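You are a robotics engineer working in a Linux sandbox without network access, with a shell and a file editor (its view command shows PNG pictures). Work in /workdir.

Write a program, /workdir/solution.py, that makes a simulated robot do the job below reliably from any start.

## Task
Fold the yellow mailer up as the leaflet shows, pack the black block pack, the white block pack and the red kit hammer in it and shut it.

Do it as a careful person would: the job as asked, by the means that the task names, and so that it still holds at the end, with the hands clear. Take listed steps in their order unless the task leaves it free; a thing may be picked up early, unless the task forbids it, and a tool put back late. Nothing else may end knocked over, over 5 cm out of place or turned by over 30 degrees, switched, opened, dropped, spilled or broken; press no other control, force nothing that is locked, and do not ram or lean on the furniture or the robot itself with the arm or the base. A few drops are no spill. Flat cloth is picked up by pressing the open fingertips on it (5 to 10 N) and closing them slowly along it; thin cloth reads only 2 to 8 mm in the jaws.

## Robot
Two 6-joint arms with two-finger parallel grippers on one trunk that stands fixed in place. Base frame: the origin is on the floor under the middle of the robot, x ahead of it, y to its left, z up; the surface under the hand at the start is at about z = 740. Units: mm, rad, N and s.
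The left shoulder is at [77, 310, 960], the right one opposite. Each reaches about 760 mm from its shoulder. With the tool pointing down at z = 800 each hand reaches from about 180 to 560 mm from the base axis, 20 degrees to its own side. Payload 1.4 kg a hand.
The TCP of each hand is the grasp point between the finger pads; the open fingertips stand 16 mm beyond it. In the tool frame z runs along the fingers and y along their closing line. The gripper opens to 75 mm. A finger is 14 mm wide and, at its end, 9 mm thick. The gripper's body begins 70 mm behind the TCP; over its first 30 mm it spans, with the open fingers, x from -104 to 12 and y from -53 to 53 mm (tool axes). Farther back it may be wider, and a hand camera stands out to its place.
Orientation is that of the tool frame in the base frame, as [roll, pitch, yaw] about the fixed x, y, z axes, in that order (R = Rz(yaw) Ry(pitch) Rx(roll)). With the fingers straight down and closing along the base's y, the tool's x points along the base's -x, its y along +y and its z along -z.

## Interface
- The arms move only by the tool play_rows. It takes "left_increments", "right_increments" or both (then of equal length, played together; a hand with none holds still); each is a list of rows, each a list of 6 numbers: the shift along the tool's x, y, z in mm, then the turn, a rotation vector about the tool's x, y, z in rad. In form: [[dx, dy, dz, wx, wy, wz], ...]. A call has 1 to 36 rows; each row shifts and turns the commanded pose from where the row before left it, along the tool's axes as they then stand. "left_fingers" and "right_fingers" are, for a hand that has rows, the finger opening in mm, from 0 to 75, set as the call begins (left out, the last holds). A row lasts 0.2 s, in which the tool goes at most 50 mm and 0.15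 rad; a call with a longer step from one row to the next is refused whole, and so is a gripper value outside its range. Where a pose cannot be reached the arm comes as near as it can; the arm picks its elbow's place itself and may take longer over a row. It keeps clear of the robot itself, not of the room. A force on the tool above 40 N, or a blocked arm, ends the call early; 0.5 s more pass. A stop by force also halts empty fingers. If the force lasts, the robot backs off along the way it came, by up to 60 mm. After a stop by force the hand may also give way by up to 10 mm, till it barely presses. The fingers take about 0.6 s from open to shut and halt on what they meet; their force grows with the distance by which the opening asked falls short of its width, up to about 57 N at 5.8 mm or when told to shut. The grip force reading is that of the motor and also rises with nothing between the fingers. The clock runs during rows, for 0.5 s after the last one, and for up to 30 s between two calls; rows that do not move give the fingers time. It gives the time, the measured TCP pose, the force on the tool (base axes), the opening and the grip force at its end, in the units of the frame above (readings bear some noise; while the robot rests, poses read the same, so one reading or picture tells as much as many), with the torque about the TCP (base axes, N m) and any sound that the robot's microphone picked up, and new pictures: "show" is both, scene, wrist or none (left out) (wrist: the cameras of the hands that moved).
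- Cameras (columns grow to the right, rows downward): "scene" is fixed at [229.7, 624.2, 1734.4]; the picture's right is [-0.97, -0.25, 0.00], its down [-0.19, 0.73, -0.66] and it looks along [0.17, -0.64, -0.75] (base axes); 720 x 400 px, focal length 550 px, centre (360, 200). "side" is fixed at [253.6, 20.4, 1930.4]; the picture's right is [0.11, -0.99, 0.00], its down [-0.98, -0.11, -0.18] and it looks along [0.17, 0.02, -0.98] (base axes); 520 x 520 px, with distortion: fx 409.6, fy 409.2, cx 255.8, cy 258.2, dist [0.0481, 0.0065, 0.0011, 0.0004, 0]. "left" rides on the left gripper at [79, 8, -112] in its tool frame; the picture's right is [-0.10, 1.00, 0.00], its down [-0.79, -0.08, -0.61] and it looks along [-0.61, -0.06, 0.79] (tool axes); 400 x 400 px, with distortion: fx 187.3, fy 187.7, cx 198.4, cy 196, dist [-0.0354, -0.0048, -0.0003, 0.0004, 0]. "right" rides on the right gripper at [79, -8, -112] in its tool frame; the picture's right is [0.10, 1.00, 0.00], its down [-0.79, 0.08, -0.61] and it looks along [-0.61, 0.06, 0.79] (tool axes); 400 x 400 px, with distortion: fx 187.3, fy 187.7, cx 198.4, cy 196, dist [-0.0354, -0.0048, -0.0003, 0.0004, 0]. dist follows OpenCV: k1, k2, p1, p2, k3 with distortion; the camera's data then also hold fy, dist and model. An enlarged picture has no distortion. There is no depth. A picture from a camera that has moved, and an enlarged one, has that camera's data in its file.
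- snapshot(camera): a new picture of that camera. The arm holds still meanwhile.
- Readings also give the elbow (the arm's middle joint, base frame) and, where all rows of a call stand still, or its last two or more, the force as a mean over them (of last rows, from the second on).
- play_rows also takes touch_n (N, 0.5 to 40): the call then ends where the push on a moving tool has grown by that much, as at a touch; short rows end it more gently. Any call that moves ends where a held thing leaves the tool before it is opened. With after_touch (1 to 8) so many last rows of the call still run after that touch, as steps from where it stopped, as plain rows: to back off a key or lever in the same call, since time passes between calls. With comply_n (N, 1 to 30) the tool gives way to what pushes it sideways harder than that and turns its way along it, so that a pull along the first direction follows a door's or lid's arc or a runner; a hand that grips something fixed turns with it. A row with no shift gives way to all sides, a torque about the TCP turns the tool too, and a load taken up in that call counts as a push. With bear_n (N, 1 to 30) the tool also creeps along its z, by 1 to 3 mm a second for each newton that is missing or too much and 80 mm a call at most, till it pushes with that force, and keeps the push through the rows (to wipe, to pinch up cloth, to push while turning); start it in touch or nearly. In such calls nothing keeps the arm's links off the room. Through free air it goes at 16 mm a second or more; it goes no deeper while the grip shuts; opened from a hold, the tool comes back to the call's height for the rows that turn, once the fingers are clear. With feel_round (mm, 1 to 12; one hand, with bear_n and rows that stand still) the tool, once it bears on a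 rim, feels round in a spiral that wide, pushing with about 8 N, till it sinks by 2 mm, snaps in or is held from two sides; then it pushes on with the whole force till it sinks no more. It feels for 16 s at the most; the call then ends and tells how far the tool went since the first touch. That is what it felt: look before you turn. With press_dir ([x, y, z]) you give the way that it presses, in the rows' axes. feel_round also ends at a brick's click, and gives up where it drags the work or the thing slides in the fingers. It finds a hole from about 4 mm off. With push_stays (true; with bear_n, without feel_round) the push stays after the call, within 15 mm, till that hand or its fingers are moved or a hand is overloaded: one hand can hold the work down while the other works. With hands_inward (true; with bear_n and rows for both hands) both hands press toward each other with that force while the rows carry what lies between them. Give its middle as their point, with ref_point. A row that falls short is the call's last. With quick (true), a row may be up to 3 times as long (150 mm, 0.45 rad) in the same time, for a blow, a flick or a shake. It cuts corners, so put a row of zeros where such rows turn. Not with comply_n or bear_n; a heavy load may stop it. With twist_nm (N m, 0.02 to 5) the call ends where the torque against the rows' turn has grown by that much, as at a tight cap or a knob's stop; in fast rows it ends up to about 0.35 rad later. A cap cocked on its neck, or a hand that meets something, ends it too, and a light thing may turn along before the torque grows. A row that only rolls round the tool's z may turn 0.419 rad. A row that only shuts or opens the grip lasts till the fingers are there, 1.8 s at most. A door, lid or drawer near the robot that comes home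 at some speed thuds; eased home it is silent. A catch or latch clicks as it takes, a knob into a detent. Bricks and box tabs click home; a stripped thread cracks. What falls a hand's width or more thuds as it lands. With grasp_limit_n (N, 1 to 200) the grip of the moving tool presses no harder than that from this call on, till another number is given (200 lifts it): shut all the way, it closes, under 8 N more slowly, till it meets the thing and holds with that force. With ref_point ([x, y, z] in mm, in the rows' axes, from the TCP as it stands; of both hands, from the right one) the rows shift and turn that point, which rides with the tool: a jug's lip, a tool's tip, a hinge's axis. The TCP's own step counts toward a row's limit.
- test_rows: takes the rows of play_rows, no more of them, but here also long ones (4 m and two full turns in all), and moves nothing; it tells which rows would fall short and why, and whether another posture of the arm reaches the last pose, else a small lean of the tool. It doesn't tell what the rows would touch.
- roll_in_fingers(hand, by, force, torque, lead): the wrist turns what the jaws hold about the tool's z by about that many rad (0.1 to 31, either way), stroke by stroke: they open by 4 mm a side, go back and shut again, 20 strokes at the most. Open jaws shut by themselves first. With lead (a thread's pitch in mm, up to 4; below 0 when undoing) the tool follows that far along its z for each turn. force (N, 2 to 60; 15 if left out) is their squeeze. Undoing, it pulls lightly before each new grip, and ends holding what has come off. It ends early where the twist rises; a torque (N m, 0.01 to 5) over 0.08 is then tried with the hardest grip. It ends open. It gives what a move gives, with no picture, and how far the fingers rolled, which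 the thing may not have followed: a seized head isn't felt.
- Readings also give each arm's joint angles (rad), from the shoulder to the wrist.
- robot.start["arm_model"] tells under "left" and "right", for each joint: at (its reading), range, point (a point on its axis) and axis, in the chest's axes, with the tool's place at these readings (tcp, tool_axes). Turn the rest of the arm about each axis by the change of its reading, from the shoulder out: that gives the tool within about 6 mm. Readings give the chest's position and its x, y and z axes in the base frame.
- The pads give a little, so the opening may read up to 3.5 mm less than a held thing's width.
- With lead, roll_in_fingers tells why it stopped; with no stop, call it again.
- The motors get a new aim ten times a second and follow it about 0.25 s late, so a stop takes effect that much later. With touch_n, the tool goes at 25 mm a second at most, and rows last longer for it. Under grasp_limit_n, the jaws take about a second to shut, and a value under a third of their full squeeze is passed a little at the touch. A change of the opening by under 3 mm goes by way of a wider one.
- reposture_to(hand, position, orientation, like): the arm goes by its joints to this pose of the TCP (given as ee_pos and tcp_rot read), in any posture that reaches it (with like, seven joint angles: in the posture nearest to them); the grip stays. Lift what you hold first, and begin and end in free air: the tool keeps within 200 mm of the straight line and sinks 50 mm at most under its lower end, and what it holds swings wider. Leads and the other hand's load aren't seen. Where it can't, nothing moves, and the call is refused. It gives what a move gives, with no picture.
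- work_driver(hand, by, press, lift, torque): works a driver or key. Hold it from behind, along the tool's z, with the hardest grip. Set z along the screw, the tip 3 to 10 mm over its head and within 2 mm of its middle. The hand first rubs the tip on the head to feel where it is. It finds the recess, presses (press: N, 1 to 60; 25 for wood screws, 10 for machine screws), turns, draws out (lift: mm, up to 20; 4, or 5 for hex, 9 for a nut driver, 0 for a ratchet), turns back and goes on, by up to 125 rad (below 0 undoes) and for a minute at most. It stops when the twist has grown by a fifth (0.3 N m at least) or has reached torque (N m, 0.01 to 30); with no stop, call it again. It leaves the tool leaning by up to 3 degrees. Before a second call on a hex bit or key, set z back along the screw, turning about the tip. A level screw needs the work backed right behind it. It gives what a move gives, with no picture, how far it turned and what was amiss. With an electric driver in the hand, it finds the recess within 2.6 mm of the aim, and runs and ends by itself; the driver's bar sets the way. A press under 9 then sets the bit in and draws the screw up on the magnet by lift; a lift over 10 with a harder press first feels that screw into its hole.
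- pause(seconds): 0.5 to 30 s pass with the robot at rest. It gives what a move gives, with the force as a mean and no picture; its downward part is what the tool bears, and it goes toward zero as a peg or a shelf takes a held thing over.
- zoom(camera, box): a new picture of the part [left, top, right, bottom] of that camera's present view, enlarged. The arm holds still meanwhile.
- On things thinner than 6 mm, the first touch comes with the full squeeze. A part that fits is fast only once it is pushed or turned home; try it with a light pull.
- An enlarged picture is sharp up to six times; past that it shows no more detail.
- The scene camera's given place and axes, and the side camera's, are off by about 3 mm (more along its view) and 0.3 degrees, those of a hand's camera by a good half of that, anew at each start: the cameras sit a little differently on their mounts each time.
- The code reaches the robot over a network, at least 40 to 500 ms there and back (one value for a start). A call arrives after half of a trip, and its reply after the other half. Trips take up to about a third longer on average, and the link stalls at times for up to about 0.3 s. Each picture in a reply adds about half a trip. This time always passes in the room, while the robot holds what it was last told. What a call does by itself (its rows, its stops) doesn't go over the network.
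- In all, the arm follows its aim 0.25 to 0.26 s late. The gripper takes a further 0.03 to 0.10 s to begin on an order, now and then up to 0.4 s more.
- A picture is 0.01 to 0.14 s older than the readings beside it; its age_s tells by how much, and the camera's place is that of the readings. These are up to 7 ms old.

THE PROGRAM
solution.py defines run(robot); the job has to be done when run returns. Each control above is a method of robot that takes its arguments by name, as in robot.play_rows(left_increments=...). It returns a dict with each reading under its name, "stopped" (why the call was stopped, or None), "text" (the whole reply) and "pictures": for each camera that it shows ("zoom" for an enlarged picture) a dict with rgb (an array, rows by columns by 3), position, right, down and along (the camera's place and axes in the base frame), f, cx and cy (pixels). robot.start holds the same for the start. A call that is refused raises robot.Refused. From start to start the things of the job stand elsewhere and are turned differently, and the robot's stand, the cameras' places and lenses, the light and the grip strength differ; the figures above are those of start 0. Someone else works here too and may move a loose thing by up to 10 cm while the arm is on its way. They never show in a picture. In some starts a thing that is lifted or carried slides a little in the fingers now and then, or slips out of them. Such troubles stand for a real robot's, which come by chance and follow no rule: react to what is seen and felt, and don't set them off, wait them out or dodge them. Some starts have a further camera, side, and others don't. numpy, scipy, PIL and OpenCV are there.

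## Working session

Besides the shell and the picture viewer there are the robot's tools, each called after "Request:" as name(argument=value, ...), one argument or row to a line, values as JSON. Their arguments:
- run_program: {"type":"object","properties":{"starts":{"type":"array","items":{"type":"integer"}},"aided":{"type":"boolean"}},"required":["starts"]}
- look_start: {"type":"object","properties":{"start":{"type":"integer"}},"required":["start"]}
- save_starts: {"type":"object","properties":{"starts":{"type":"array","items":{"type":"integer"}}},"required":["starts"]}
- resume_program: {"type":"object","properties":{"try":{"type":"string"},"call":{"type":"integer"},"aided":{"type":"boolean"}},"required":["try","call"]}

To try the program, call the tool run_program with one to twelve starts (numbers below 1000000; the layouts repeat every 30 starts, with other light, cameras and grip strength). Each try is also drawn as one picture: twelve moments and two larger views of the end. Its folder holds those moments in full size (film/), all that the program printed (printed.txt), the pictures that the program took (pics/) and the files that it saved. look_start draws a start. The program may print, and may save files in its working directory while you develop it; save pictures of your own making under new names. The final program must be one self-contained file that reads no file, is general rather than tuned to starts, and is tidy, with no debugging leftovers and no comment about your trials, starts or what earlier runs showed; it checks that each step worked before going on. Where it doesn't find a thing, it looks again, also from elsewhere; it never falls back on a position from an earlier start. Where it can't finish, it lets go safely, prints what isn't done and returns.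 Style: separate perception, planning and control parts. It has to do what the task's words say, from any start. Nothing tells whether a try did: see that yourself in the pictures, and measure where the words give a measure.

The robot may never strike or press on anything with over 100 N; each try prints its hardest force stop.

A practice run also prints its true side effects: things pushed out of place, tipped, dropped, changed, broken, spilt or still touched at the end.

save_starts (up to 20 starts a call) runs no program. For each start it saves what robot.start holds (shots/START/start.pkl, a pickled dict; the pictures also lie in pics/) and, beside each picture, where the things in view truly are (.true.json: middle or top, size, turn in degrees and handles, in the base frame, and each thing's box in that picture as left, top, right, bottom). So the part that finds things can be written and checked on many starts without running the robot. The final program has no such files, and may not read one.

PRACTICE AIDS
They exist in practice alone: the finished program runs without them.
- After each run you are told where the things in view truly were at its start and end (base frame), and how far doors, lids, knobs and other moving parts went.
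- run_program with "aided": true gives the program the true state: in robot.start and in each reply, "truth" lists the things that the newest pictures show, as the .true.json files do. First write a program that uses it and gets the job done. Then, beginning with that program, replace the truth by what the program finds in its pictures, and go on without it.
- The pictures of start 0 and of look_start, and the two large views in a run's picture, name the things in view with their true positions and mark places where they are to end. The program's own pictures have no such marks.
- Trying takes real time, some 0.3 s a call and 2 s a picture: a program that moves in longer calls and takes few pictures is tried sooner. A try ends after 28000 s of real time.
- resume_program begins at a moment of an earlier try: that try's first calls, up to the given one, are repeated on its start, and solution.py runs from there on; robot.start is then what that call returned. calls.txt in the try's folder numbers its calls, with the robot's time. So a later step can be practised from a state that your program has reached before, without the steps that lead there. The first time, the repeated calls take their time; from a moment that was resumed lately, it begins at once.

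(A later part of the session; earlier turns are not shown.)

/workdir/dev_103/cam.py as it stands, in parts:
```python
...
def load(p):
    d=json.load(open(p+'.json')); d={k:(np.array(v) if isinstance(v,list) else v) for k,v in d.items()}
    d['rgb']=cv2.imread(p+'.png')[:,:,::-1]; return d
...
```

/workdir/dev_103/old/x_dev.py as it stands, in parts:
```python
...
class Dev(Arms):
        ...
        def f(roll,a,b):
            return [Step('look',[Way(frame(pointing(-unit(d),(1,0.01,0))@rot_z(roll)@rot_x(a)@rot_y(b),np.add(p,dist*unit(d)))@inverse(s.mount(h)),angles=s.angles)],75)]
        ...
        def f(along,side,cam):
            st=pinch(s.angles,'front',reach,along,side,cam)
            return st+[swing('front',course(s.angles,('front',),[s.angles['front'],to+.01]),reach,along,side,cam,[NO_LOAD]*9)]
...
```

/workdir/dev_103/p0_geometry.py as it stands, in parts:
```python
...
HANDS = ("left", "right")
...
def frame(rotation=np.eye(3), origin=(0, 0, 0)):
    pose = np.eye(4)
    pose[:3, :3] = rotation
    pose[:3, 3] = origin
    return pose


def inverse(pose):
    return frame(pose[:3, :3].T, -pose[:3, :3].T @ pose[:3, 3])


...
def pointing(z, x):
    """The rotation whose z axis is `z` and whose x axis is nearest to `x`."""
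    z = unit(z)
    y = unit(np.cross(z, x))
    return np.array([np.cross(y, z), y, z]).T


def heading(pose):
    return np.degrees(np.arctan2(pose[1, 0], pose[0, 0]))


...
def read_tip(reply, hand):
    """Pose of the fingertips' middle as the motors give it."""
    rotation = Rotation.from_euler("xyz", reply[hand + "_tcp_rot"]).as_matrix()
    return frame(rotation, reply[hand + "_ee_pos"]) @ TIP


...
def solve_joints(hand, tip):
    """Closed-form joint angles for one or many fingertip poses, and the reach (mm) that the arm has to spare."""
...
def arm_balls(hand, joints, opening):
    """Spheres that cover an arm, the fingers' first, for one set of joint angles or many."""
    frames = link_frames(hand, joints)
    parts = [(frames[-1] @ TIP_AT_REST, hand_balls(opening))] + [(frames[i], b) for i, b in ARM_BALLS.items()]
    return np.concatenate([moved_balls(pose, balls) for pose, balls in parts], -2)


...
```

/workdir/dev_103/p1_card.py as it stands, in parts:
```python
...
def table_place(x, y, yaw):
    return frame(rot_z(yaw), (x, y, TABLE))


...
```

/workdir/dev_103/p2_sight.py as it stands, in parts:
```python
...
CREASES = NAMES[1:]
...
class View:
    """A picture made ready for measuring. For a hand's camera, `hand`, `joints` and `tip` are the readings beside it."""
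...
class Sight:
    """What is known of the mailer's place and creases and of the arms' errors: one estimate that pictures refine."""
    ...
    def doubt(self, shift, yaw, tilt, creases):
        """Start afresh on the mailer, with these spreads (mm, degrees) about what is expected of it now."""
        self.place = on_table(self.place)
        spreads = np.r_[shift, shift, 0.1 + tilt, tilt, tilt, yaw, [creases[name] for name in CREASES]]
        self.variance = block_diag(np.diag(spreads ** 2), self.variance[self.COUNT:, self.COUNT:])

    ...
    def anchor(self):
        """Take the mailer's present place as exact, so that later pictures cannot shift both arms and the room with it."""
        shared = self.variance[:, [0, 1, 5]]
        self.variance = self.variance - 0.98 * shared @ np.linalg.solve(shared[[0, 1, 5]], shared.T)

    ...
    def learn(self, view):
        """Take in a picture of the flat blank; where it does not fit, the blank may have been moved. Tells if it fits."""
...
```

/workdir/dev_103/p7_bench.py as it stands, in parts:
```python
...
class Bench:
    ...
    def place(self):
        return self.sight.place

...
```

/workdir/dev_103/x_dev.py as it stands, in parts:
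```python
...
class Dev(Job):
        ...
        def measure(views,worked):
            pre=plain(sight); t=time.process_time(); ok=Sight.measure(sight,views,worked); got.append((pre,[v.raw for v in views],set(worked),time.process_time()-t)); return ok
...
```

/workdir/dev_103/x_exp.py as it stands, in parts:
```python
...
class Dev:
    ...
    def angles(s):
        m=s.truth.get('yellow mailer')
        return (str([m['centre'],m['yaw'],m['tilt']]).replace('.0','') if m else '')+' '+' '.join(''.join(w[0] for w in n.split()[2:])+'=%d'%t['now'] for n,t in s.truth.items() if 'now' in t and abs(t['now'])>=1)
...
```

View /workdir/pics/m2.png

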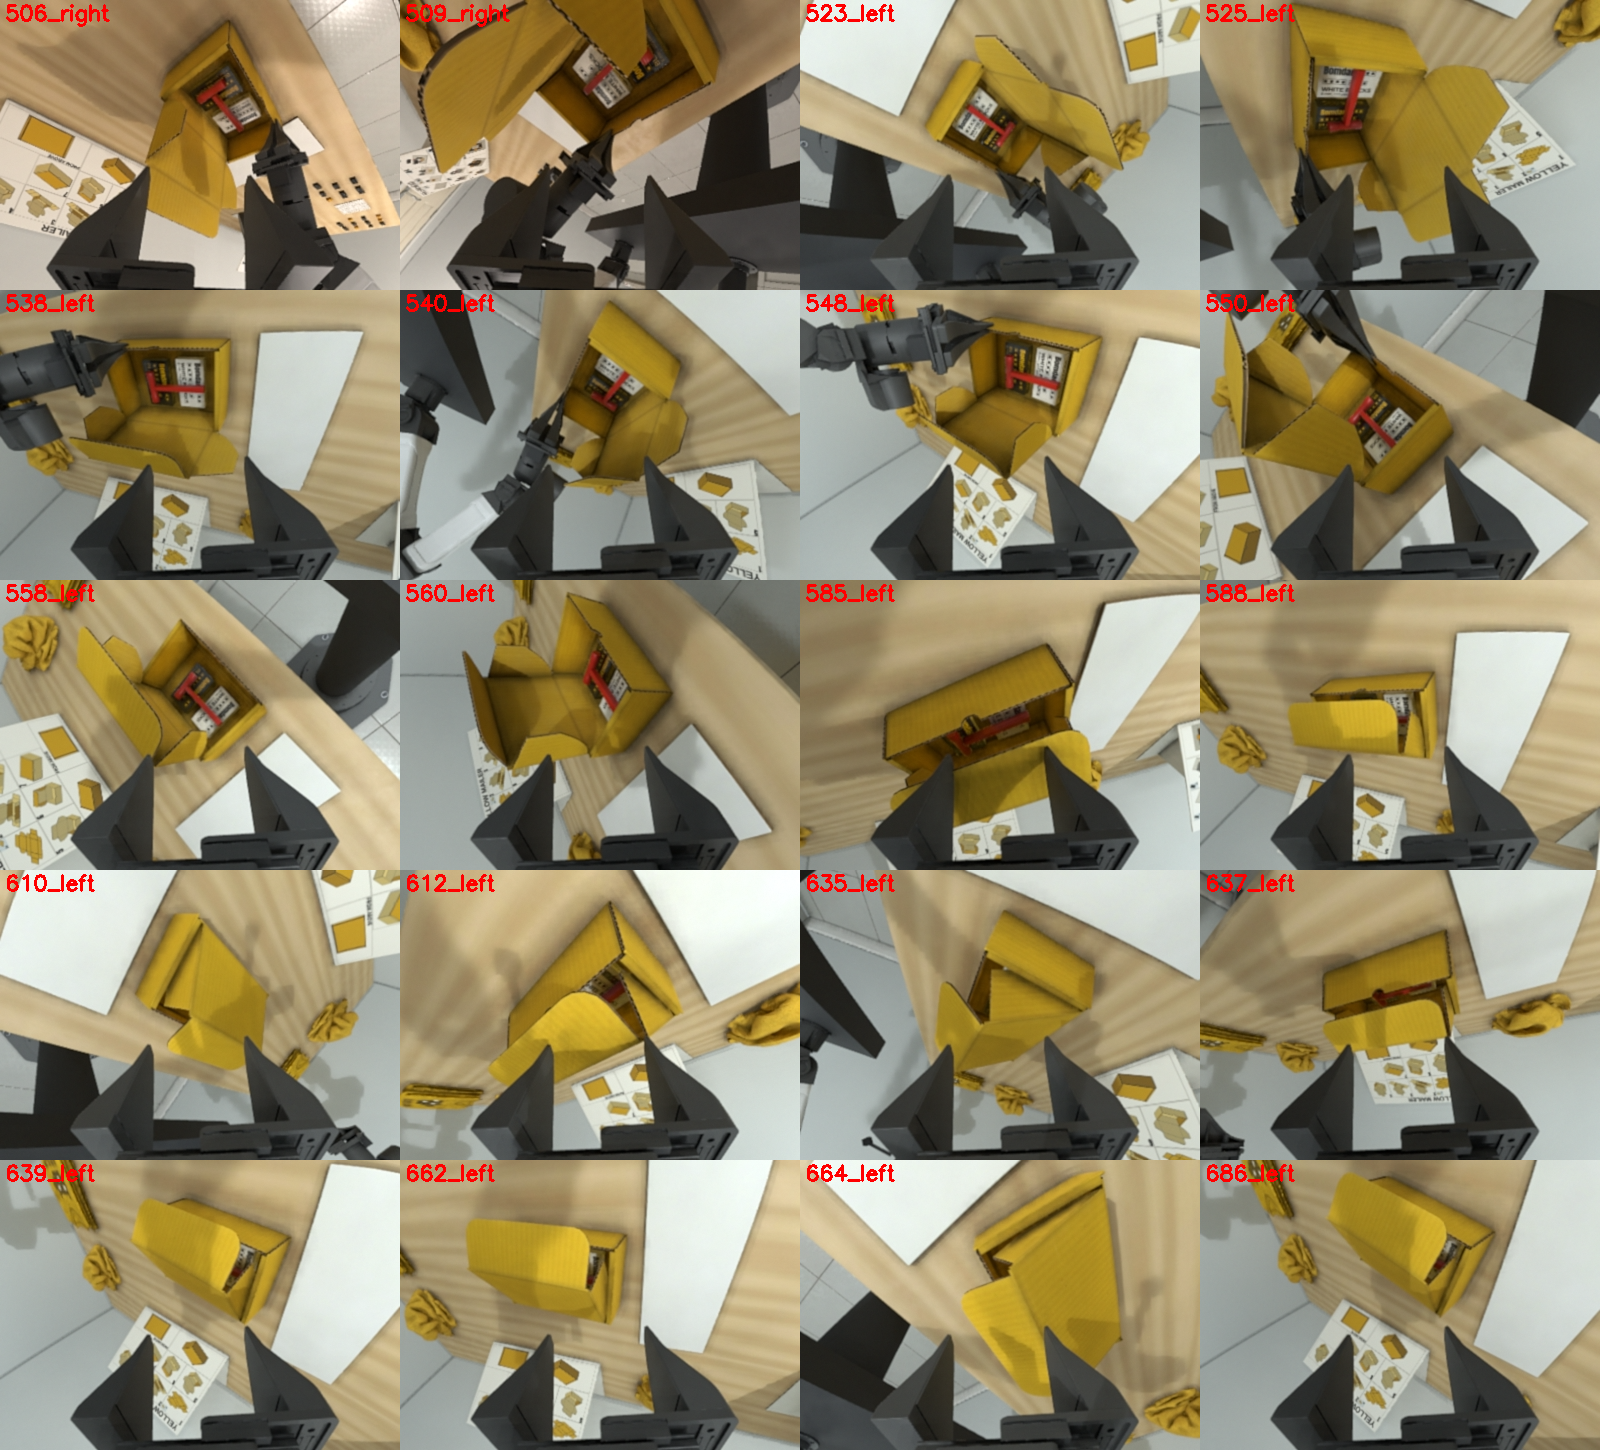

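View /workdir/pics/m.png

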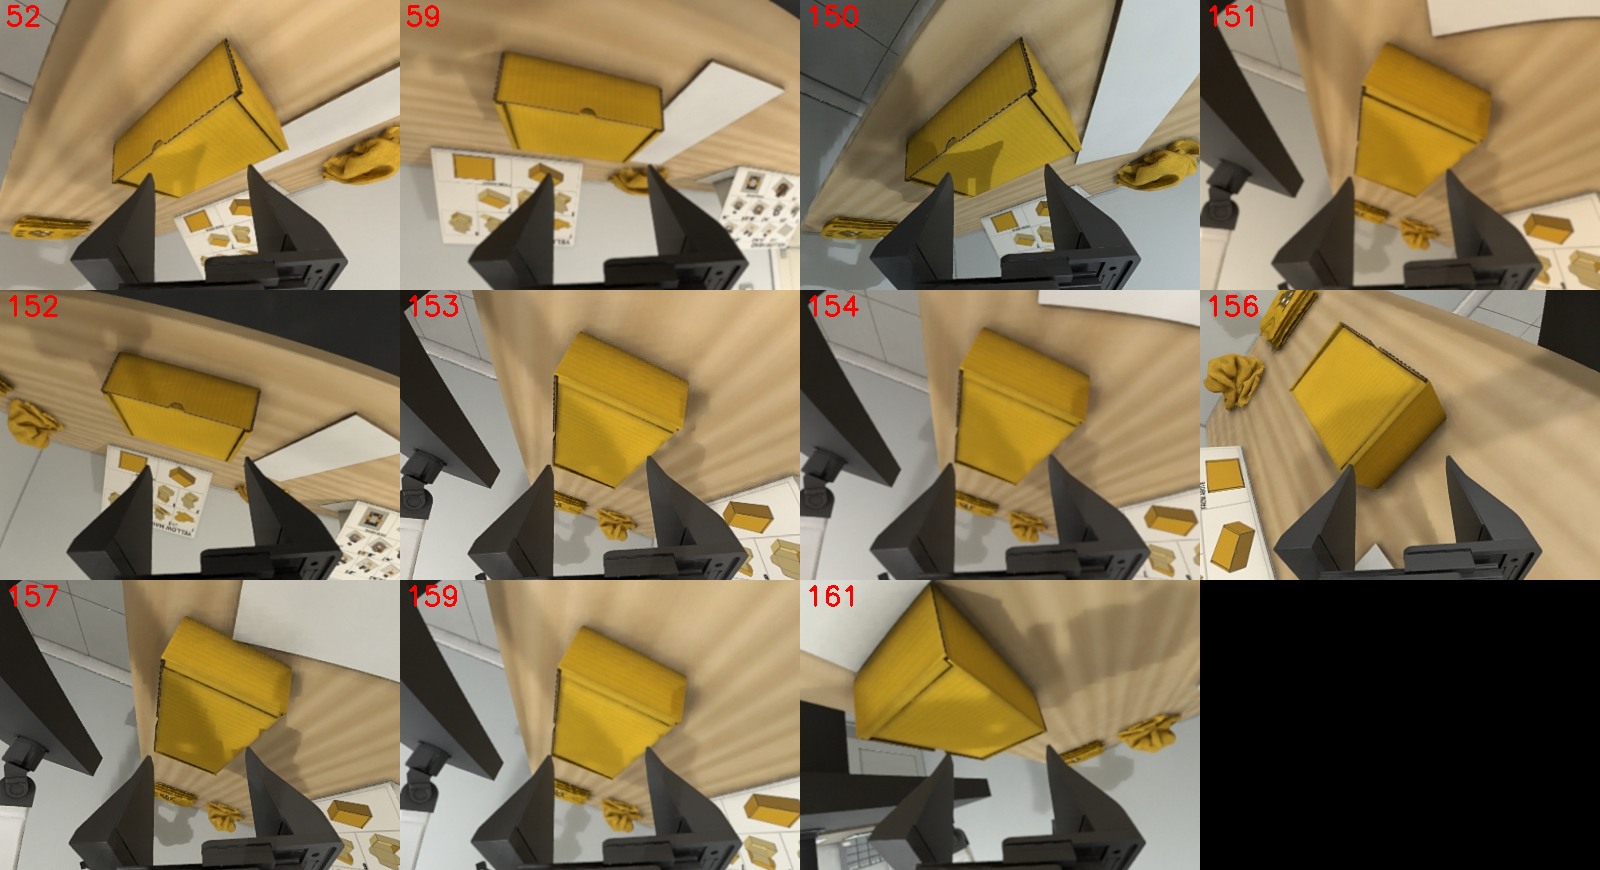

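```bash
cd /workdir/runs; awk '/^== 12 /{f=1} f' 101_start130/log.txt | cut -c1-150 | head -42; for r in 101_* 100_*; do echo $r $(awk '/^== 11 /{f=1} /^== 12 /{g=1} f&&!g&&/look/{if(match($0,/T=[0-9]+/))t=substr($0,RSTART,RLENGTH)} g&&/look/{s=s" | "substr($0,index($0,"d("))} g&&/TROUBLE/{s=s" TR"} END{print t,s}' $r/log.txt | cut -c1-230); done; cat ../dev/p1_card.py | sed -n 1,94p
```

```text
== 12 shutting the lid call 493 t1320 cpu145
    494 tip r [-70 -58  48] err [ 3 -1  0] 0deg w 2.6 lbe=90 lo=90 li=98 ri=99
   MOVED 495 black block pack [416.0, -132.0, 751.0] [408.0, -135.0, 752.0]
   MOVED 495 white block pack [423.0, -54.0, 751.0] [413.0, -57.0, 752.0]
   MOVED 495 red kit hammer [421.0, -90.0, 768.0] [412.0, -93.0, 768.0]
    495 carry r [-81 -63  48] err [6 0 0] 1deg w 2.6  M(-13,-3,0.6)
    496 level r [-70 -59  47] err [ 2 -2 -1] 1deg w 2.6  M(-3,1,0.2)
    497 let go r [-70 -58  47] err [ 2 -1 -1] 0deg w 50.5 
    498 away r [-73 -96  84] err [-1 -1 -4] 0deg w 50.5 
503 t1340 look l (398,-92,0.2) 0.83  d(2,0,-0.1) lt=84[81]
  plan l [ 104   43 -110  160   30  -80] 8 lid@enter | 10 tuck@outward 0.2s
  plan r [-82  47 -80] 10 lid@sink | 11 lid@enter 0.2s
    505 over l [ 63   2 229] err [ 4  2 -4] 1deg w 0.1 
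    506 lower l [ 35   3 207] err [ 7  3 -5] 1deg w 0.1 L=9 T=76
    507 lower l [  5   3 197] err [8 3 0] 1deg w 0.1 B=91 L=17 lfe=90
    508 lower l [-26   3 175] err [ 5  3 -1] 0deg w 0.1 L=32 T=80
    509 lower l [-40   4 159] err [5 4 1] 0deg w 0.1 L=40
    510 lower l [-40   4 159] err [5 4 1] 0deg w 0.1 T=81
    511 outward l [-55   4 141] err [ 3  4 -3] 1deg w 0.1 L=46 T=84
    513 over r [ 53  -3 113] err [ 1 -3 -4] 1deg w 0.0 
    514 press r [ 44  -3 102] err [-1 -3 -8] 1deg w 0.0 
    515 fold l [-50   5 140] err [5 5 0] 0deg w 0.1 T=90
    515 fold r [ 43  -3 103] err [-1 -3 -6] 1deg w 0.0 
    516 fold l [-46   6 135] err [9 6 6] 1deg w 0.1 T=104
    516 fold r [ 42  -3 102] err [ 0 -3 -6] 1deg w 0.0 
    517 fold l [-39   5 132] err [13  5 12] 2deg w 0.1 T=123
    517 fold r [ 41  -3 100] err [ 0 -3 -7] 1deg w 0.0 
    518 fold l [-36   5 133] err [15  5 15] 3deg w 0.1 T=130
    518 fold r [ 40  -3 101] err [ 1 -3 -6] 1deg w 0.0 
    519 fold l [-36   5 133] err [15  5 15] 3deg w 0.1 
    519 fold r [ 40  -3 101] err [ 1 -3 -6] 1deg w 0.0 
    520 enter l [-45   5 115] err [12  5 16] 3deg w 0.1 L=56 T=133
    520 enter r [37 -3 96] err [ 3 -3 -6] 1deg w 0.0 
    521 enter l [-52   6  95] err [ 9  6 16] 3deg w 0.1 L=67 T=135
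    521 enter r [34 -4 89] err [ 4 -4 -6] 1deg w 0.0 
    522 enter l [-52   6  95] err [ 9  6 16] 3deg w 0.1 
    522 enter r [34 -4 89] err [ 4 -4 -6] 1deg w 0.0 
    523 away l [-108   15  133] err [ 3  4 -5] 1deg w 0.1 L=77 T=101
    523 stay r [33 -5 84] err [  3  -5 -12] 2deg w 0.0 
    524 sink r [32 -5 76] err [ 8 -5 -8] 3deg w 0.0 F=89 L=91 T=89
    525 off r [ 26  -2 139] err [ 1 -2 -5] 0deg w 0.0 L=88 T=92
530 t1399 look l (399,-91,0.1) 0.86  d(2,1,-0.1) B=92[91] L=88[88] T=95[92] lt=84[81] rt=84[81]
101_start125
101_start130 T=68 | d(2,0,-0.1) lt=84[81] | d(2,1,-0.1) B=92[91] L=88[88] T=95[92] lt=84[81] rt=84[81]
101_start133 T=68 | d(1,-2,0.9) | d(2,2,0.9) L=89[91] T=87[89]
101_start138
100_start120 T=69 | d(1,-2,0.3) | d(2,-1,0.0) L=85[90] T=90[90] | d(2,-0,0.1) L=91[91]
100_start122 T=69 | d(0,-2,0.7) L=-2[-1] lt=84[80] | d(0,-1,0.6) L=83[83] T=92[96] lt=84[80] | d(1,-1,0.7) L=88[91] lt=84[80]
100_start125
100_start128 T=68 | d(2,-0,0.4) L=-3[1] lt=84[80] li=96[99] | d(1,0,0.1) L=83[84] T=91[95] lt=84[80] li=96[99] | d(0,1,0.1) L=93[91] lt=84[80] li=96[99] rt=84[87]
100_start129 T=70 | d(2,-2,0.3) lt=84[81] | d(1,-2,0.2) L=85[87] T=89[92] | d(3,-1,0.2) B=94[91] L=91[91]
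100_start130 T=67 | d(0,-2,-0.2) L=-1[0] TR | d(1,-1,-0.0) TR | d(2,-1,0.0) L=4[5] | d(5,-2,-0.5) B=81[91] L=-1[7] T=100[56] lw=68[74] | d(-2,2,-0.3) B=93[91] L=5[7] T=77[78] lw=74[74] rw=88[85] TR | d(2,-0,-0.5) L=9[10] T=70[70] | d(2,0,-0.1
100_start132 T=70 | d(-0,-1,0.7) lt=84[81] | d(-0,-2,0.1) B=92[91] L=84[87] T=89[93] lt=84[81] | d(0,2,0.4) L=88[90] T=85[90] lt=84[81]
100_start133 T=66 | d(-0,-2,0.9) li=96[93] TR | d(2,-2,1.0) L=3[6] li=96[93]
100_start134 T=67 | d(-1,-2,0.7) li=96[92] | d(-0,0,0.5) L=80[83] T=89[96] li=96[92] | d(-1,1,0.9) L=89[91] li=96[92]
100_start135 T=68 | d(-0,-0,-0.2) | d(0,-1,-0.2) B=92[91] L=85[88] T=89[92] | d(1,0,-0.5) L=90[91]
100_start136 T=69 | d(1,-2,-0.1) lt=84[81] rt=84[87] ri=96[92] | d(1,-0,-0.4) L=84[84] T=116[96] rt=84[87] | d(2,-1,-0.3) L=88[91] T=88[89] rt=84[87] ri=96[92]
100_start138 T=69 | d(2,-0,0.4) | d(2,1,0.0) L=80[80] T=108[98] | d(1,1,0.1) L=88[88] T=87[91]


# ---------------------------------------------------------------- the mailer's shape
# Mailer frame: origin on the table under the floor's middle, x toward the lid, y to the left.

TABLE = 740.0
CARD = 2.8
SIDES = {"left": 1, "right": -1}


def table_place(x, y, yaw):
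    return frame(rot_z(yaw), (x, y, TABLE))


def on_table(pose):
    return table_place(*pose[:2, 3], heading(pose))


class Panel:
    """A flat piece of the blank. Its own frame sits on its crease: x points away from the crease, z is up."""

    def __init__(self, parent, crease, outward, outline):
        self.parent = parent
        along = np.array([*outward, 0.0])
        self.flat = frame(np.array([along, np.cross(UP, along), UP]).T, (*crease, CARD / 2))
        corners = apply(inverse(self.flat), [(*p, CARD / 2) for p in outline])
        edges = np.roll(corners, -1, 0) - corners
        self.corners = corners if np.cross(corners, edges)[:, 2].sum() > 0 else corners[::-1]
        edges = np.roll(self.corners, -1, 0) - self.corners
        self.normals = np.cross(edges, UP) / np.linalg.norm(edges, axis=1)[:, None]
        self.offsets = (self.normals * self.corners).sum(1)
        self.length = self.corners[:, 0].max()
        self.stiffness = 0.0274 * np.ptp(self.corners[abs(self.corners[:, 0]) < 1, 1]) if parent else 0

    def distance(self, points):
        """Distance from the card's surface of points given in the panel's frame."""
        outside = np.maximum((points @ self.normals.T - self.offsets).max(-1), 0)
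        return np.hypot(outside, np.maximum(abs(points[..., 2]) - CARD / 2, 0))


def _panels():
    def both(half):
        return half + [(u, -v) for u, v in half[::-1]]

    panels = {
        "floor": Panel(None, (0, 0), (1, 0), both([(-66.5, 108), (66.5, 108)])),
        "front": Panel("floor", (-66.5, 0), (-1, 0), both([(-66.5, 106), (-137.7, 106)])),
        "back": Panel("floor", (66.5, 0), (1, 0), both([(66.5, 105.5), (137.5, 105.5)])),
        "lid": Panel("back", (137.5, 0), (1, 0), both([(137.5, 98), (267.3, 98)])),
        "tuck": Panel("lid", (267.3, 0), (1, 0),
                      both([(267.3, 92.7), (310, 92.7), (319, 91), (326, 86), (330.7, 79), (332.5, 70)])),
    }
    ear = [(135.5, 106), (133, 143), (119.5, 167.5), (74, 167.5), (69.7, 163.5), (69.7, 106)]
    wing = [(142, 98), (142, 104), (144.5, 113), (152.5, 128), (171, 145), (194.5, 159), (239, 159), (260, 98)]
    for side, s in SIDES.items():
        def add(name, parent, crease, outline):
            panels[f"{side} {name}"] = Panel(parent, (crease[0], s * crease[1]), (0, s), [(u, s * v) for u, v in outline])

        add("front ear", "front", (-66.5, 106), [(-u, v) for u, v in ear])
        add("back ear", "back", (66.5, 106), ear)
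        add("wing", "lid", (137.5, 98), wing)
        add("outer", "floor", (0, 108), [(-68.2, 108), (-68.2, 180.2), (68.2, 180.2), (68.2, 108)])
        add("top", f"{side} outer", (0, 180.2), [(-64, 180.2), (-64, 186), (64, 186), (64, 180.2)])
        add("inner", f"{side} top", (0, 186), [(-64, 186), (-61, 255.3), (61, 255.3), (64, 186)])
    return panels


PANELS = _panels()


@lru_cache(4000)
def _crease_frames(angles):
    frames = {}
    for (name, panel), angle in zip(PANELS.items(), angles):
        base = frames[panel.parent] @ inverse(PANELS[panel.parent].flat) if panel.parent else np.eye(4)
        c, s = cos(angle), sin(angle)
        frames[name] = base @ panel.flat @ frame([[c, 0, -s], [0, 1, 0], [s, 0, c]])
    return frames


def crease_frames(angles):
    """Every panel's frame in the mailer frame, for crease angles in degrees (flat where none is given)."""
    return _crease_frames(tuple(angles.get(name, 0) for name in PANELS))


def set_angle(most, held=False):
    """The angle that a crease keeps after it was folded this far; it keeps more if it was held there for a while."""
    return max(0.0, (0.654 if held else 0.557) * most - 7)


def crease_moment(name, angle, kept=0.0):
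    """The moment (N mm) that holds a crease at this angle, if it has kept the angle `kept` so far."""
    elastic = max(12.6, 7 + 0.443 * abs(angle))
    return PANELS[name].stiffness * np.clip(angle - kept, -elastic, elastic)
```

```bash
cd /workdir/dev; sed -n '/^class View/,/^class Sight/p' p2_sight.py | head -60; sed -n '/^class Sight/,$p' p2_sight.py; grep -n "def read_tip" -A8 p0_geometry.py; cat ../runs/104_start160/pics/560_left.json
```

```text
class View:
    """A picture made ready for measuring. For a hand's camera, `hand`, `joints` and `tip` are the readings beside it."""

    def __init__(self, picture, arms, hand=None, joints=None, tip=np.eye(4)):
        self.picture, self.hand, self.joints = picture, hand, joints
        self.given = frame(pointing(picture["along"], picture["right"]), picture["position"])
        self.mount = inverse(tip) @ self.given
        self.camera = self.given
        self.rgb = cv2.GaussianBlur(picture["rgb"].astype(np.float32), (0, 0), 0.7)
        red, green, blue = self.rgb.transpose(2, 0, 1)
        self.card = ((blue < 0.47 * green) & (red > 45) & (green > 0.56 * red) & (green < 1.08 * red)).astype(np.float32)
        self.yellow = (red + green) / 2 - blue
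        self.yellow /= np.median(self.yellow[self.card > 0]) if self.card.sum() > 200 else 150
        self.clear = self.unhidden(arms)

    @cached_property
    def vote(self):
        return (1.5 * self.card - 1) * self.clear

    @cached_property
    def slope(self):
        """How the yellow changes along rows and columns, near the card."""
        return np.dstack(np.gradient(cv2.GaussianBlur(self.yellow, (0, 0), 1.3))[::-1]) * cv2.dilate(self.card, disc(5))[..., None]

    def unhidden(self, balls):
        """The pixels that none of these spheres hides."""
        picture, (height, width) = self.picture, self.card.shape
        grid = np.stack(np.meshgrid(np.arange(1.5, width, 4), np.arange(1.5, height, 4)), -1)
        rays = np.dstack([(grid - (picture["cx"], picture["cy"])) / picture["f"], np.ones(grid.shape[:2])])
        rays[..., :2] += (grid - self.pixels(apply(self.given, rays))) / picture["f"]
        return cv2.resize(np.float32(~hidden_by(balls, self.given, rays)), (width, height))

    def pixels(self, points):
        """Where points of the base frame show in the picture; those behind the camera fall outside it."""
        picture, seen = self.picture, apply(inverse(self.camera), points)
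        depth = np.maximum(seen[..., 2], 1e-3)
        x, y = np.clip(seen[..., 0] / depth, -9, 9), np.clip(seen[..., 1] / depth, -9, 9)
        if "dist" in picture:
            k1, k2, p1, p2, k3 = picture["dist"]
            r = np.minimum(x * x + y * y, 3)
            radial = 1 + r * (k1 + r * (k2 + r * k3))
            x, y = x * radial + 2 * p1 * x * y + p2 * (r + 2 * x * x), y * radial + p1 * (r + 2 * y * y) + 2 * p2 * x * y
        return np.stack([picture["f"] * x + picture["cx"], picture.get("fy", picture["f"]) * y + picture["cy"]], -1)


class Contours:
    """The card's edges that an eye at this place sees, against the room or against card farther off."""

    def __init__(self, poses, eye, chosen=slice(None)):
        panel, crease = EDGE_PANEL[chosen], EDGE_IS_CREASE[chosen]
        points, normal = edge_points(poses)[chosen], poses[panel, :3, 2]
        outward = np.einsum("nij,nj->ni", poses[panel, :3, :3], EDGE_OUTWARD[chosen])
        along, ray = np.cross(normal, outward), points - eye
        across = np.cross(along, ray)
        across *= (np.sign((across * outward).sum(1)) / np.linalg.norm(across, axis=1))[:, None]
        facing = -np.sign((normal * ray).sum(1))[:, None]
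        points = points + CARD / 2 * np.where(crease[:, None], across, facing * normal)
        cut = CARD * abs((normal * across).sum(1)) * ((outward * ray).sum(1) < 0) * ~crease
        before = card_in_line(poses, eye, points - 2 * outward, panel)
        beyond = card_in_line(poses, eye, points + (cut + 3.5)[:, None] * across, panel)
class Sight:
    """What is known of the mailer's place and creases and of the arms' errors: one estimate that pictures refine."""

    COUNT = 6 + len(CREASES)
    SLOTS = {"left": slice(COUNT, COUNT + 18), "right": slice(COUNT + 18, COUNT + 36)}
    WOBBLE = np.array([0.8, 0.8, 0.8, 0.17, 0.17, 0.17])

    def __init__(self):
        self.place, self.angles = BEFORE_HANDS, dict.fromkeys(CREASES, 0.0)
        self.errors = {hand: ArmErrors(hand) for hand in HANDS}
        self.variance = np.diag(np.r_[np.ones(self.COUNT), ArmErrors.SPREAD, ArmErrors.SPREAD] ** 2)
        self.measured, self.locked, self.share, self.support = self.angles, set(), 0.0, {}

    def doubt(self, shift, yaw, tilt, creases):
        """Start afresh on the mailer, with these spreads (mm, degrees) about what is expected of it now."""
        self.place = on_table(self.place)
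        spreads = np.r_[shift, shift, 0.1 + tilt, tilt, tilt, yaw, [creases[name] for name in CREASES]]
        self.variance = block_diag(np.diag(spreads ** 2), self.variance[self.COUNT:, self.COUNT:])

    def draft(self):
        sight = copy(self)
        sight.errors = dict(self.errors)
        return sight

    def loosened(self, worked, tilt=0.25):
        """A copy with the doubt that is left after the hands have worked on these creases."""
        sight = self.draft()
        sight.doubt(7, 2.5, tilt, {name: 0.3 if name in self.locked else 10 if name in worked else 3 for name in CREASES})
        return sight

    def mailer_variance(self):
        return self.variance[:self.COUNT, :self.COUNT]

    def adopt(self, other):
        self.place, self.angles, self.variance, self.share = other.place, other.angles, other.variance, other.share
        self.measured = other.angles
        self.errors.update(other.errors)

    def anchor(self):
        """Take the mailer's present place as exact, so that later pictures cannot shift both arms and the room with it."""
        shared = self.variance[:, [0, 1, 5]]
        self.variance = self.variance - 0.98 * shared @ np.linalg.solve(shared[[0, 1, 5]], shared.T)

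    def find_blank(self, views, near, shift, turn_by):
        self.place = locate(views, near, self.angles, shift, turn_by)
        self.doubt(20, 5, 0.02, dict.fromkeys(CREASES, 0.3))

    def learn(self, view):
        """Take in a picture of the flat blank; where it does not fit, the blank may have been moved. Tells if it fits."""
        for moved in (False, True):
            sight = self.draft()
            if moved:
                sight.aim_camera(view)
                sight.find_blank([view], sight.place, 120, 40)
            if sight.refine([view]) > 0.6:
                self.adopt(sight)
                return True
        return False

    def measure(self, views, worked):
        """Measure the mailer, also where it has tipped or the last move did not do what was expected. Tells if the pictures fit."""
        def surprise(angles):
            return sum((0.06 if name in worked else 0.3) * abs(angles[name] - self.angles[name]) for name in CREASES)

        def merit(sight):
            found, shown = np.sum(list(sight.support.values()), 0)
            return found - 0.4 * shown + coverage(views, panel_poses(sight.place, sight.angles)) - surprise(sight.angles)

        best = max(self.fits(views, worked, self.place, self.angles, surprise), key=merit)
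        if best.share < 0.68:
            best = max(best, *self.fits(views, worked, self.place, self.angles, surprise, tilt=4), key=merit)
        if best.share < 0.6:
            for angles in (self.angles, self.measured):
                best = max(best, *self.fits(views, worked, locate(views, self.place, angles, 60, 20), angles, surprise), key=merit)
        if best.share > 0.5:
            self.adopt(best)
            self.place = on_table(self.place)
        return best.share > 0.5

    def fits(self, views, worked, place, angles, surprise, tilt=0.25):
        """Copies fitted to the pictures from a guess on; between them, creases that do not fit are tried at all angles."""
        def promise(choice):
            poses = panel_poses(place, choice)
            return agreement(views, poses) - surprise(choice) if edge_points(poses)[:, 2].min() > TABLE - 5 else -np.inf

        doubtful = worked
        for _ in range(3):
            sight = self.draft()
            sight.place, sight.angles = place, angles
            sight = sight.loosened(worked, tilt)
            sight.refine(views)
            yield sight
            place, guess, angles = sight.place, angles, sight.angles
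            for name in CREASES:
                found, shown = sight.support[name]
                if name not in self.locked and not name.endswith("top") and (name in doubtful or found < 0.5 * shown - 1):
                    choice = max(({**angles, name: angle} for angle in range(-40, 131, 5)), key=promise)
                    if promise(choice) > promise(angles) + 3:
                        angles = choice
            if max(abs(angles[name] - guess[name]) for name in CREASES) < 8 and angles is sight.angles:
                return
            doubtful = ()

    def aim_camera(self, view, wobble=np.zeros(6)):
        if view.hand:
            view.camera = self.errors[view.hand].true_camera(view.joints, nudge(wobble) @ view.mount)

    def camera_twists(self, view):
        """What a unit of each of the arm's errors, and of the picture's own wobble, does to its camera."""
        values, step = self.errors[view.hand].values, 1e-3
        cameras = [ArmErrors(view.hand, values + step * change[:18]).true_camera(view.joints, nudge(step * change[18:]) @ view.mount)
                   for change in np.eye(25, 24, -1)]
        return np.array([twist(cameras[0], camera) for camera in cameras[1:]]) / step

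    def refine(self, views, rounds=(1, 0.7, 0.45, 0.3, 0.18, 0.1, 0.05, 0.02)):
        """Fit the card's edges to those in the hands' pictures, looking less far for them in each round."""
        count = len(self.variance)
        variance = block_diag(self.variance, np.diag(np.tile(self.WOBBLE, len(views)) ** 2))
        prior, change = np.linalg.inv(variance), np.zeros(len(variance))
        place, angles, errors = self.place, dict(self.angles), dict(self.errors)
        cameras = [self.camera_twists(view) for view in views]
        for scale in rounds:
            poses, parts = panel_poses(self.place, self.angles), []
            twists = hinge_twists(self.place, poses)
            for index, (view, camera) in enumerate(zip(views, cameras)):
                own = slice(count + 6 * index, count + 6 * index + 6)
                self.aim_camera(view, change[own])
                contours = Contours(poses, view.camera[:3, 3])
                contours.project(view)
                slopes = np.zeros((len(contours.panel), len(change)))
                slopes[:, :self.COUNT] = edge_slopes(contours, twists)
                slopes[:, self.SLOTS[view.hand]], slopes[:, own] = np.split(-contours.levers @ camera.T, [18], 1)
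                reach = np.clip(2.5 * scale * contours.gain * np.sqrt((slopes @ variance * slopes).sum(1)), 3, 32)
                offsets, plain = contours.find(view, reach)
                noise = np.hypot(0.5 / contours.gain, 0.7) * np.where(contours.free, 1, 1.5)
                found = plain > np.where(contours.free, 0.1, 0.06)
                parts.append([a[contours.shown] for a in (slopes, offsets, noise, reach / contours.gain, found, contours.panel)])
            slopes, offsets, noise, reach, found, panel = map(np.concatenate, zip(*parts))
            step = np.zeros(len(change))
            for width in (1, 0.6, 0.4, 0.25):
                weights = found / noise ** 2 / (1 + ((offsets - slopes @ step) / np.maximum(width * reach, noise)) ** 2) ** 2
                information = prior + slopes.T * weights @ slopes / 3
                step = np.linalg.solve(information, slopes.T * weights @ offsets / 3 - prior @ change)
            change += step
            self.place = place @ nudge(change[:6])
            self.angles = {name: angles[name] + more for name, more in zip(CREASES, change[6:])}
            self.errors.update({hand: ArmErrors(hand, errors[hand].values + change[slot]) for hand, slot in self.SLOTS.items()})
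        self.variance = np.linalg.inv(information)[:count, :count]
        fits = found & (abs(offsets - slopes @ step) < 2 * noise)
        self.support = {name: (fits[panel == index].sum(), (panel == index).sum()) for index, name in enumerate(NAMES)}
        self.share = fits.sum() / (len(fits) + 10)
        return self.share
152:def read_tip(reply, hand):
153-    """Pose of the fingertips' middle as the motors give it."""
154-    rotation = Rotation.from_euler("xyz", reply[hand + "_tcp_rot"]).as_matrix()
155-    return frame(rotation, reply[hand + "_ee_pos"]) @ TIP
156-
157-
158-def link_frames(hand, joints):
159-    """The pose of each link, for one set of joint angles or many."""
160-    pose, frames = frame(origin=(0, 300 * SIGN[hand], 960)), []
{"position": [223.2, 150.7, 972.1], "right": [-0.3009, 0.3787, -0.8753], "down": [0.485, 0.851, 0.2015], "along": [0.8211, -0.3639, -0.4398], "f": 187.3, "cx": 198.4, "cy": 196.0, "fy": 187.7, "dist": [-0.0354, -0.0048, -0.0003, 0.0004, 0], "model": "radial", "age_s": 0.042}
```

```bash
cd /workdir/runs; for r in 101_* 100_*; do echo "$r"; awk '/^== 12 /{g=1} g&&/(outward l|fold l|enter l|fold r)/{print}' $r/log.txt | head -14 | awk '{l[NR]=$0} END{for(i=1;i<=NR;i++) if(l[i]~/ l \[/ || i==11) print substr(l[i],8,100)}' | sed -n '1p;3,5p;7,9p'; done | cut -c1-100
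```

```text
101_start125
101_start130
 outward l [-55   4 141] err [ 3  4 -3] 1deg w 0.1 L=46 T=84
 fold l [-46   6 135] err [9 6 6] 1deg w 0.1 T=104
 fold l [-39   5 132] err [13  5 12] 2deg w 0.1 T=123
 fold l [-36   5 133] err [15  5 15] 3deg w 0.1 T=130
 fold r [ 40  -3 101] err [ 1 -3 -6] 1deg w 0.0 
 enter l [-45   5 115] err [12  5 16] 3deg w 0.1 L=56 T=133
 enter l [-52   6  95] err [ 9  6 16] 3deg w 0.1 L=67 T=135
101_start133
 outward l [-55   1 141] err [ 3  1 -3] 0deg w 0.0 L=47
 fold l [-47   3 134] err [8 3 5] 2deg w 0.0 T=106
 fold l [-43   3 131] err [ 9  3 10] 2deg w 0.0 L=49 T=122
 fold l [-42   3 128] err [ 9  3 10] 2deg w 0.0 L=50 T=126
 fold r [ 37  -3 102] err [-3 -3 -5] 1deg w 0.2 
 enter l [-50   3 110] err [ 7  3 11] 2deg w 0.0 L=60 T=130
 enter l [-57   2  87] err [4 2 8] 2deg w 0.0 L=71 T=128
101_start138
100_start120
 fold l [-50   2 138] err [5 2 0] 1deg w 0.0 L=40 T=101
 fold l [-41   1 124] err [12  1  5] 2deg w 0.0 L=44 T=127
 fold l [-41   1 125] err [12  1  6] 2deg w 0.0 
 enter l [-45   2 109] err [14  2 10] 3deg w 0.0 L=53 T=133
 enter l [-51   1  93] err [12  1 14] 3deg w 0.0 
100_start122
 fold l [-49   3 141] err [6 3 2] 1deg w 0.0 T=101
 fold l [-35   4 128] err [17  4 10] 4deg w 0.0 T=130
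 fold l [-35   4 129] err [17  4 10] 4deg w 0.0 
 enter l [-43   4 111] err [16  4 11] 3deg w 0.0 L=52 T=136
 enter l [-50   4  95] err [13  4 15] 3deg w 0.0 
100_start125
100_start128
 fold l [-53   4 138] err [ 3  4 -1] 1deg w 0.0 T=96
 fold l [-41   4 125] err [11  4  7] 3deg w 0.0 T=123
 fold l [-41   4 126] err [12  4  8] 4deg w 0.0 
 enter l [-45   3 111] err [14  3 11] 4deg w 0.0 L=52 T=130
 enter l [-49   3  95] err [14  3 16] 4deg w 0.0 
100_start129
 fold l [-50   2 139] err [5 2 0] 1deg w 0.0 L=42 T=98
 fold l [-40   1 128] err [13  1 10] 3deg w 0.0 L=45 T=127
 fold l [-40   2 128] err [13  2 10] 3deg w 0.0 
 enter l [-45   1 112] err [14  1 13] 3deg w 0.0 L=54 T=135
 enter l [-51   1  94] err [12  1 15] 3deg w 0.0 
100_start130
 fold l [-49  12 133] err [ 7 12 -6] 2deg w 0.0 L=13 M(-28,3,-1.0)
 fold l [-27  10 131] err [25 10 13] 5deg w 0.0 L=6 M(-41,2,-1.0)
 fold l [-27  10 131] err [25 10 13] 5deg w 0.0 
 enter l [-30   5 123] err [30  5 23] 7deg w 0.0 L=3 T=82 M(-52,-2,2.0)
 enter l [-30   3 108] err [32  3 29] 8deg w 0.0 
100_start132
 fold l [-49   1 137] err [ 7  1 -1] 1deg w 0.0 T=104
 fold l [-38   2 121] err [15  2  3] 2deg w 0.0 L=38 T=127
 fold l [-38   2 121] err [15  2  3] 2deg w 0.0 
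 enter l [-42   2 104] err [17  2  5] 3deg w 0.0 L=48 T=132
 enter l [-46   2  88] err [17  2  9] 3deg w 0.0 
100_start133
100_start134
 fold l [-52   2 135] err [ 4  2 -5] 0deg w 0.0 T=101
 fold l [-41   2 118] err [12  2  0] 2deg w 0.0 L=42 T=124
 fold l [-41   1 119] err [12  1  1] 2deg w 0.0 
 enter l [-44   2 105] err [16  2  6] 3deg w 0.0 L=49 T=131 M(-3,2,-1.7)
 enter l [-46   2  88] err [16  2  8] 3deg w 0.0 
100_start135
 fold l [-49   4 138] err [ 7  4 -1] 1deg w 0.0 T=102
 fold l [-38   4 123] err [15  4  4] 3deg w 0.0 L=41 T=127
 fold l [-38   3 123] err [15  3  5] 3deg w 0.0 
 enter l [-43   3 106] err [16  3  7] 3deg w 0.0 L=51 T=131
 enter l [-45   4  91] err [17  4 11] 4deg w 0.0 
100_start136
 fold l [-52   1 135] err [ 4  1 -3] 1deg w 0.0 T=100
 fold l [-41   0 123] err [12  0  5] 3deg w 0.0 L=44 T=124
 fold l [-41   0 123] err [12  0  5] 3deg w 0.0 
 enter l [-44   1 110] err [16  1 11] 4deg w 0.0 L=51 T=130
 enter l [-48   0  92] err [15  0 13] 4deg w 0.0 
100_start138
 fold l [-48   6 139] err [7 6 0] 1deg w 0.1 T=104
 fold l [-39   7 123] err [14  7  4] 2deg w 0.1 L=36 T=131 M(-9,1,-2.4)
 fold l [-39   6 123] err [14  6  5] 2deg w 0.1 
 enter l [-41   7 109] err [19  7 10] 3deg w 0.1 L=44 T=137
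 enter l [-45   6  93] err [18  6 14] 4deg w 0.1 
```

```bash
cd /workdir/dev; cat > r160.py <<'E'
exec(open('/workdir/dev/planx.py').read())
from PIL import Image
D='/workdir/runs/104_start160/pics/'
st=pickle.load(open('/workdir/shots/40/start.pkl','rb'))
def pic(n):
    p=json.load(open(D+n+'.json')); p={k:np.array(v) if k in('position','right','down','along') else v for k,v in p.items()}; p['rgb']=np.array(Image.open(D+n+'.png').convert('RGB')); return p
def given(p): return frame(pointing(p['along'],p['right']),p['position'])
mount={h:inverse(read_tip(st,h))@given(st['pictures'][h]) for h in HANDS}
def view(n):
    p=pic(n); h=n.split('_')[1]; tip=given(p)@inverse(mount[h]); j=solve_joints(h,tip)[0]
    return View(p,arm_balls(h,j,75),h,j,tip)
names=sorted((f[:-4] for f in os.listdir(D) if f.endswith(('left.png','right.png'))),key=lambda n:int(n.split('_')[0]))
S=Sight(); S.place=table_place(441,-199,-6); S.doubt(5,2,.02,dict.fromkeys(CREASES,.3))
print(sum(S.learn(view(n)) for n in names[6:31])); S.anchor()
lk={f"{s} {e} ear":90 for s in HANDS for e in ('front','back')}
for s in HANDS: lk.update({f"{s} outer":90,f"{s} top":84,f"{s} inner":96})
S.angles={**S.angles,'back':91,'front':90,'lid':0,'tuck':68,'left wing':92,'right wing':92,**lk}; S.locked=set(lk); S.place=table_place(395,-95,0)
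late=[n for n in names if int(n.split('_')[0])>=558]; groups=[]
for n in late:
    if groups and int(n.split('_')[0])-int(groups[-1][-1].split('_')[0])<6: groups[-1].append(n)
    else: groups.append([n])
for i,g in enumerate(groups[:8]):
    if i==1: S.angles['lid']=45
    ok=S.measure([view(n) for n in g],{'lid','tuck'})
    print(g[0],ok,'%.2f'%S.share,np.round([*S.place[:2,3],heading(S.place)],1),{n:round(S.angles[n]) for n in('back','lid','tuck','left wing','right wing','front')},flush=True)
print(np.round(S.errors['left'].values,1),np.round(S.errors['right'].values,1))
E
OMP_NUM_THREADS=1 timeout 200 python3 r160.py; sed -n '/^def joint_bends/,/^def _chain/p' p0_geometry.py
```

```text
25
558_left True 0.86 [398.7 -92.6   0.3] {'back': 87, 'lid': -2, 'tuck': 71, 'left wing': 92, 'right wing': 93, 'front': 89}
585_left True 0.62 [465.1 -70.2   6. ] {'back': 88, 'lid': 42, 'tuck': 79, 'left wing': 93, 'right wing': 93, 'front': 92}
610_left True 0.88 [457.9 -66.9   2.7] {'back': 93, 'lid': 55, 'tuck': 58, 'left wing': 95, 'right wing': 93, 'front': 90}
635_left True 0.83 [471.5 -71.4  -6.1] {'back': 92, 'lid': 53, 'tuck': 69, 'left wing': 94, 'right wing': 92, 'front': 89}
662_left True 0.90 [486.2 -74.2  -5.6] {'back': 92, 'lid': 53, 'tuck': 60, 'left wing': 95, 'right wing': 92, 'front': 90}
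686_left True 0.86 [480.9 -77.3 -12.3] {'back': 92, 'lid': 53, 'tuck': 67, 'left wing': 95, 'right wing': 104, 'front': 89}
714_left True 0.87 [497.9 -84.7 -12.7] {'back': 91, 'lid': 55, 'tuck': 59, 'left wing': 94, 'right wing': 104, 'front': 89}
737_left True 0.84 [501.9 -90.2 -11.7] {'back': 92, 'lid': 54, 'tuck': 67, 'left wing': 95, 'right wing': 104, 'front': 89}
[ 0.1  0.8 -0.1  3.5  2.4  0.6  0.2 -1.1 -3.8 -0.2 -0.6  0.   1.6  1.3 -3.8 -0.  -0.1 -0. ] [-0.5  1.  -0.   3.2  3.5 -1.6  9.6 -6.8 -2.3 -0.1 -1.  -0.1 -1.   0.7  2.5 -0.1  0.   0. ]
def joint_bends(hand, joints, load):
    """How far (degrees) each joint gives way under a load."""
    return np.degrees(joint_torques(hand, joints, load) / JOINT_STIFFNESS)


def compliance(hand, joints):
    """How far (mm) the fingertips give way for each newton on them, as a matrix."""
    levers = np.array([joint_torques(hand, joints, wrench(axis, forward(hand, joints)[:3, 3])) for axis in np.eye(3)])
    return 1000 * levers / JOINT_STIFFNESS @ levers.T


def solve_joints(hand, tip):
    """Closed-form joint angles for one or many fingertip poses, and the reach (mm) that the arm has to spare."""
    wrist = tip[..., :3, :] @ (-44, 0, -182.3, 1) - (60, 300 * SIGN[hand], 960)
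    base = np.arctan2(wrist[..., 1], wrist[..., 0])
    r = tip[..., :3, :3] @ DOWN
    c, s = np.cos(base)[..., None], np.sin(base)[..., None]
    ahead, aside = c * r[..., 0, :] + s * r[..., 1, :], c * r[..., 1, :] - s * r[..., 0, :]
    pitch = np.arctan2(ahead[..., 2], r[..., 2, 2])
    yaw = -np.arcsin(np.clip(aside[..., 2], -1, 1))
    roll = np.arctan2(aside[..., 0], aside[..., 1])
    out = np.hypot(wrist[..., 0], wrist[..., 1]) - 20 + 74 * np.sin(pitch)
    up = wrist[..., 2] + 74 * np.cos(pitch)
    upper, lower, span = 264.0, np.hypot(245, 60), np.hypot(out, up)
    bend = np.arccos(np.clip((span ** 2 - upper ** 2 - lower ** 2) / (2 * upper * lower), -1, 1))
    shoulder = np.arctan2(out, up) - np.arctan2(lower * np.sin(bend), upper + lower * np.cos(bend))
    elbow = bend - np.arctan2(245, 60)
    joints = np.degrees(np.stack([base, shoulder, elbow, pitch - shoulder - elbow, yaw, roll], -1))
    return joints, upper + lower - span


def reach_margin(hand, tip):
    """Room left to the nearest joint limit (degrees) or to the stretched arm (mm)."""
    joints, spare = solve_joints(hand, tip)
    return np.minimum(spare, np.minimum(joints - JOINT_LOW, JOINT_HIGH - joints).min(-1))


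class ArmErrors:
    """How an arm differs from what its motors tell: the joints' zeros, the seat of its base, that of its camera."""

    SPREAD = np.r_[0.7, 1, 1, 2, 2, 3, 7, 7, 5, 0.6, 0.8, 0.3, 1.5, 2, 3.5, 0.15, 0.15, 0.15]

    def __init__(self, hand, values=np.zeros(18)):
        self.hand, self.values, self.zeros = hand, values, values[:6]
        foot = frame(origin=(60, 300 * SIGN[hand], 920))
        self.seat = foot @ nudge(values[6:12]) @ inverse(foot)

    def true_tip(self, joints):
        return self.seat @ forward(self.hand, joints + self.zeros)

    def true_camera(self, joints, mount):
        return self.true_tip(joints) @ nudge(self.values[12:]) @ mount

    def motor_joints(self, tip, load=np.zeros(6)):
        """The joint angles to command so that the soft arm truly comes to `tip` and there puts on `load`."""
        joints, _ = solve_joints(self.hand, inverse(self.seat) @ tip)
        return joints + joint_bends(self.hand, joints, load) - self.zeros


def _chain(a, b, count, radius):
```

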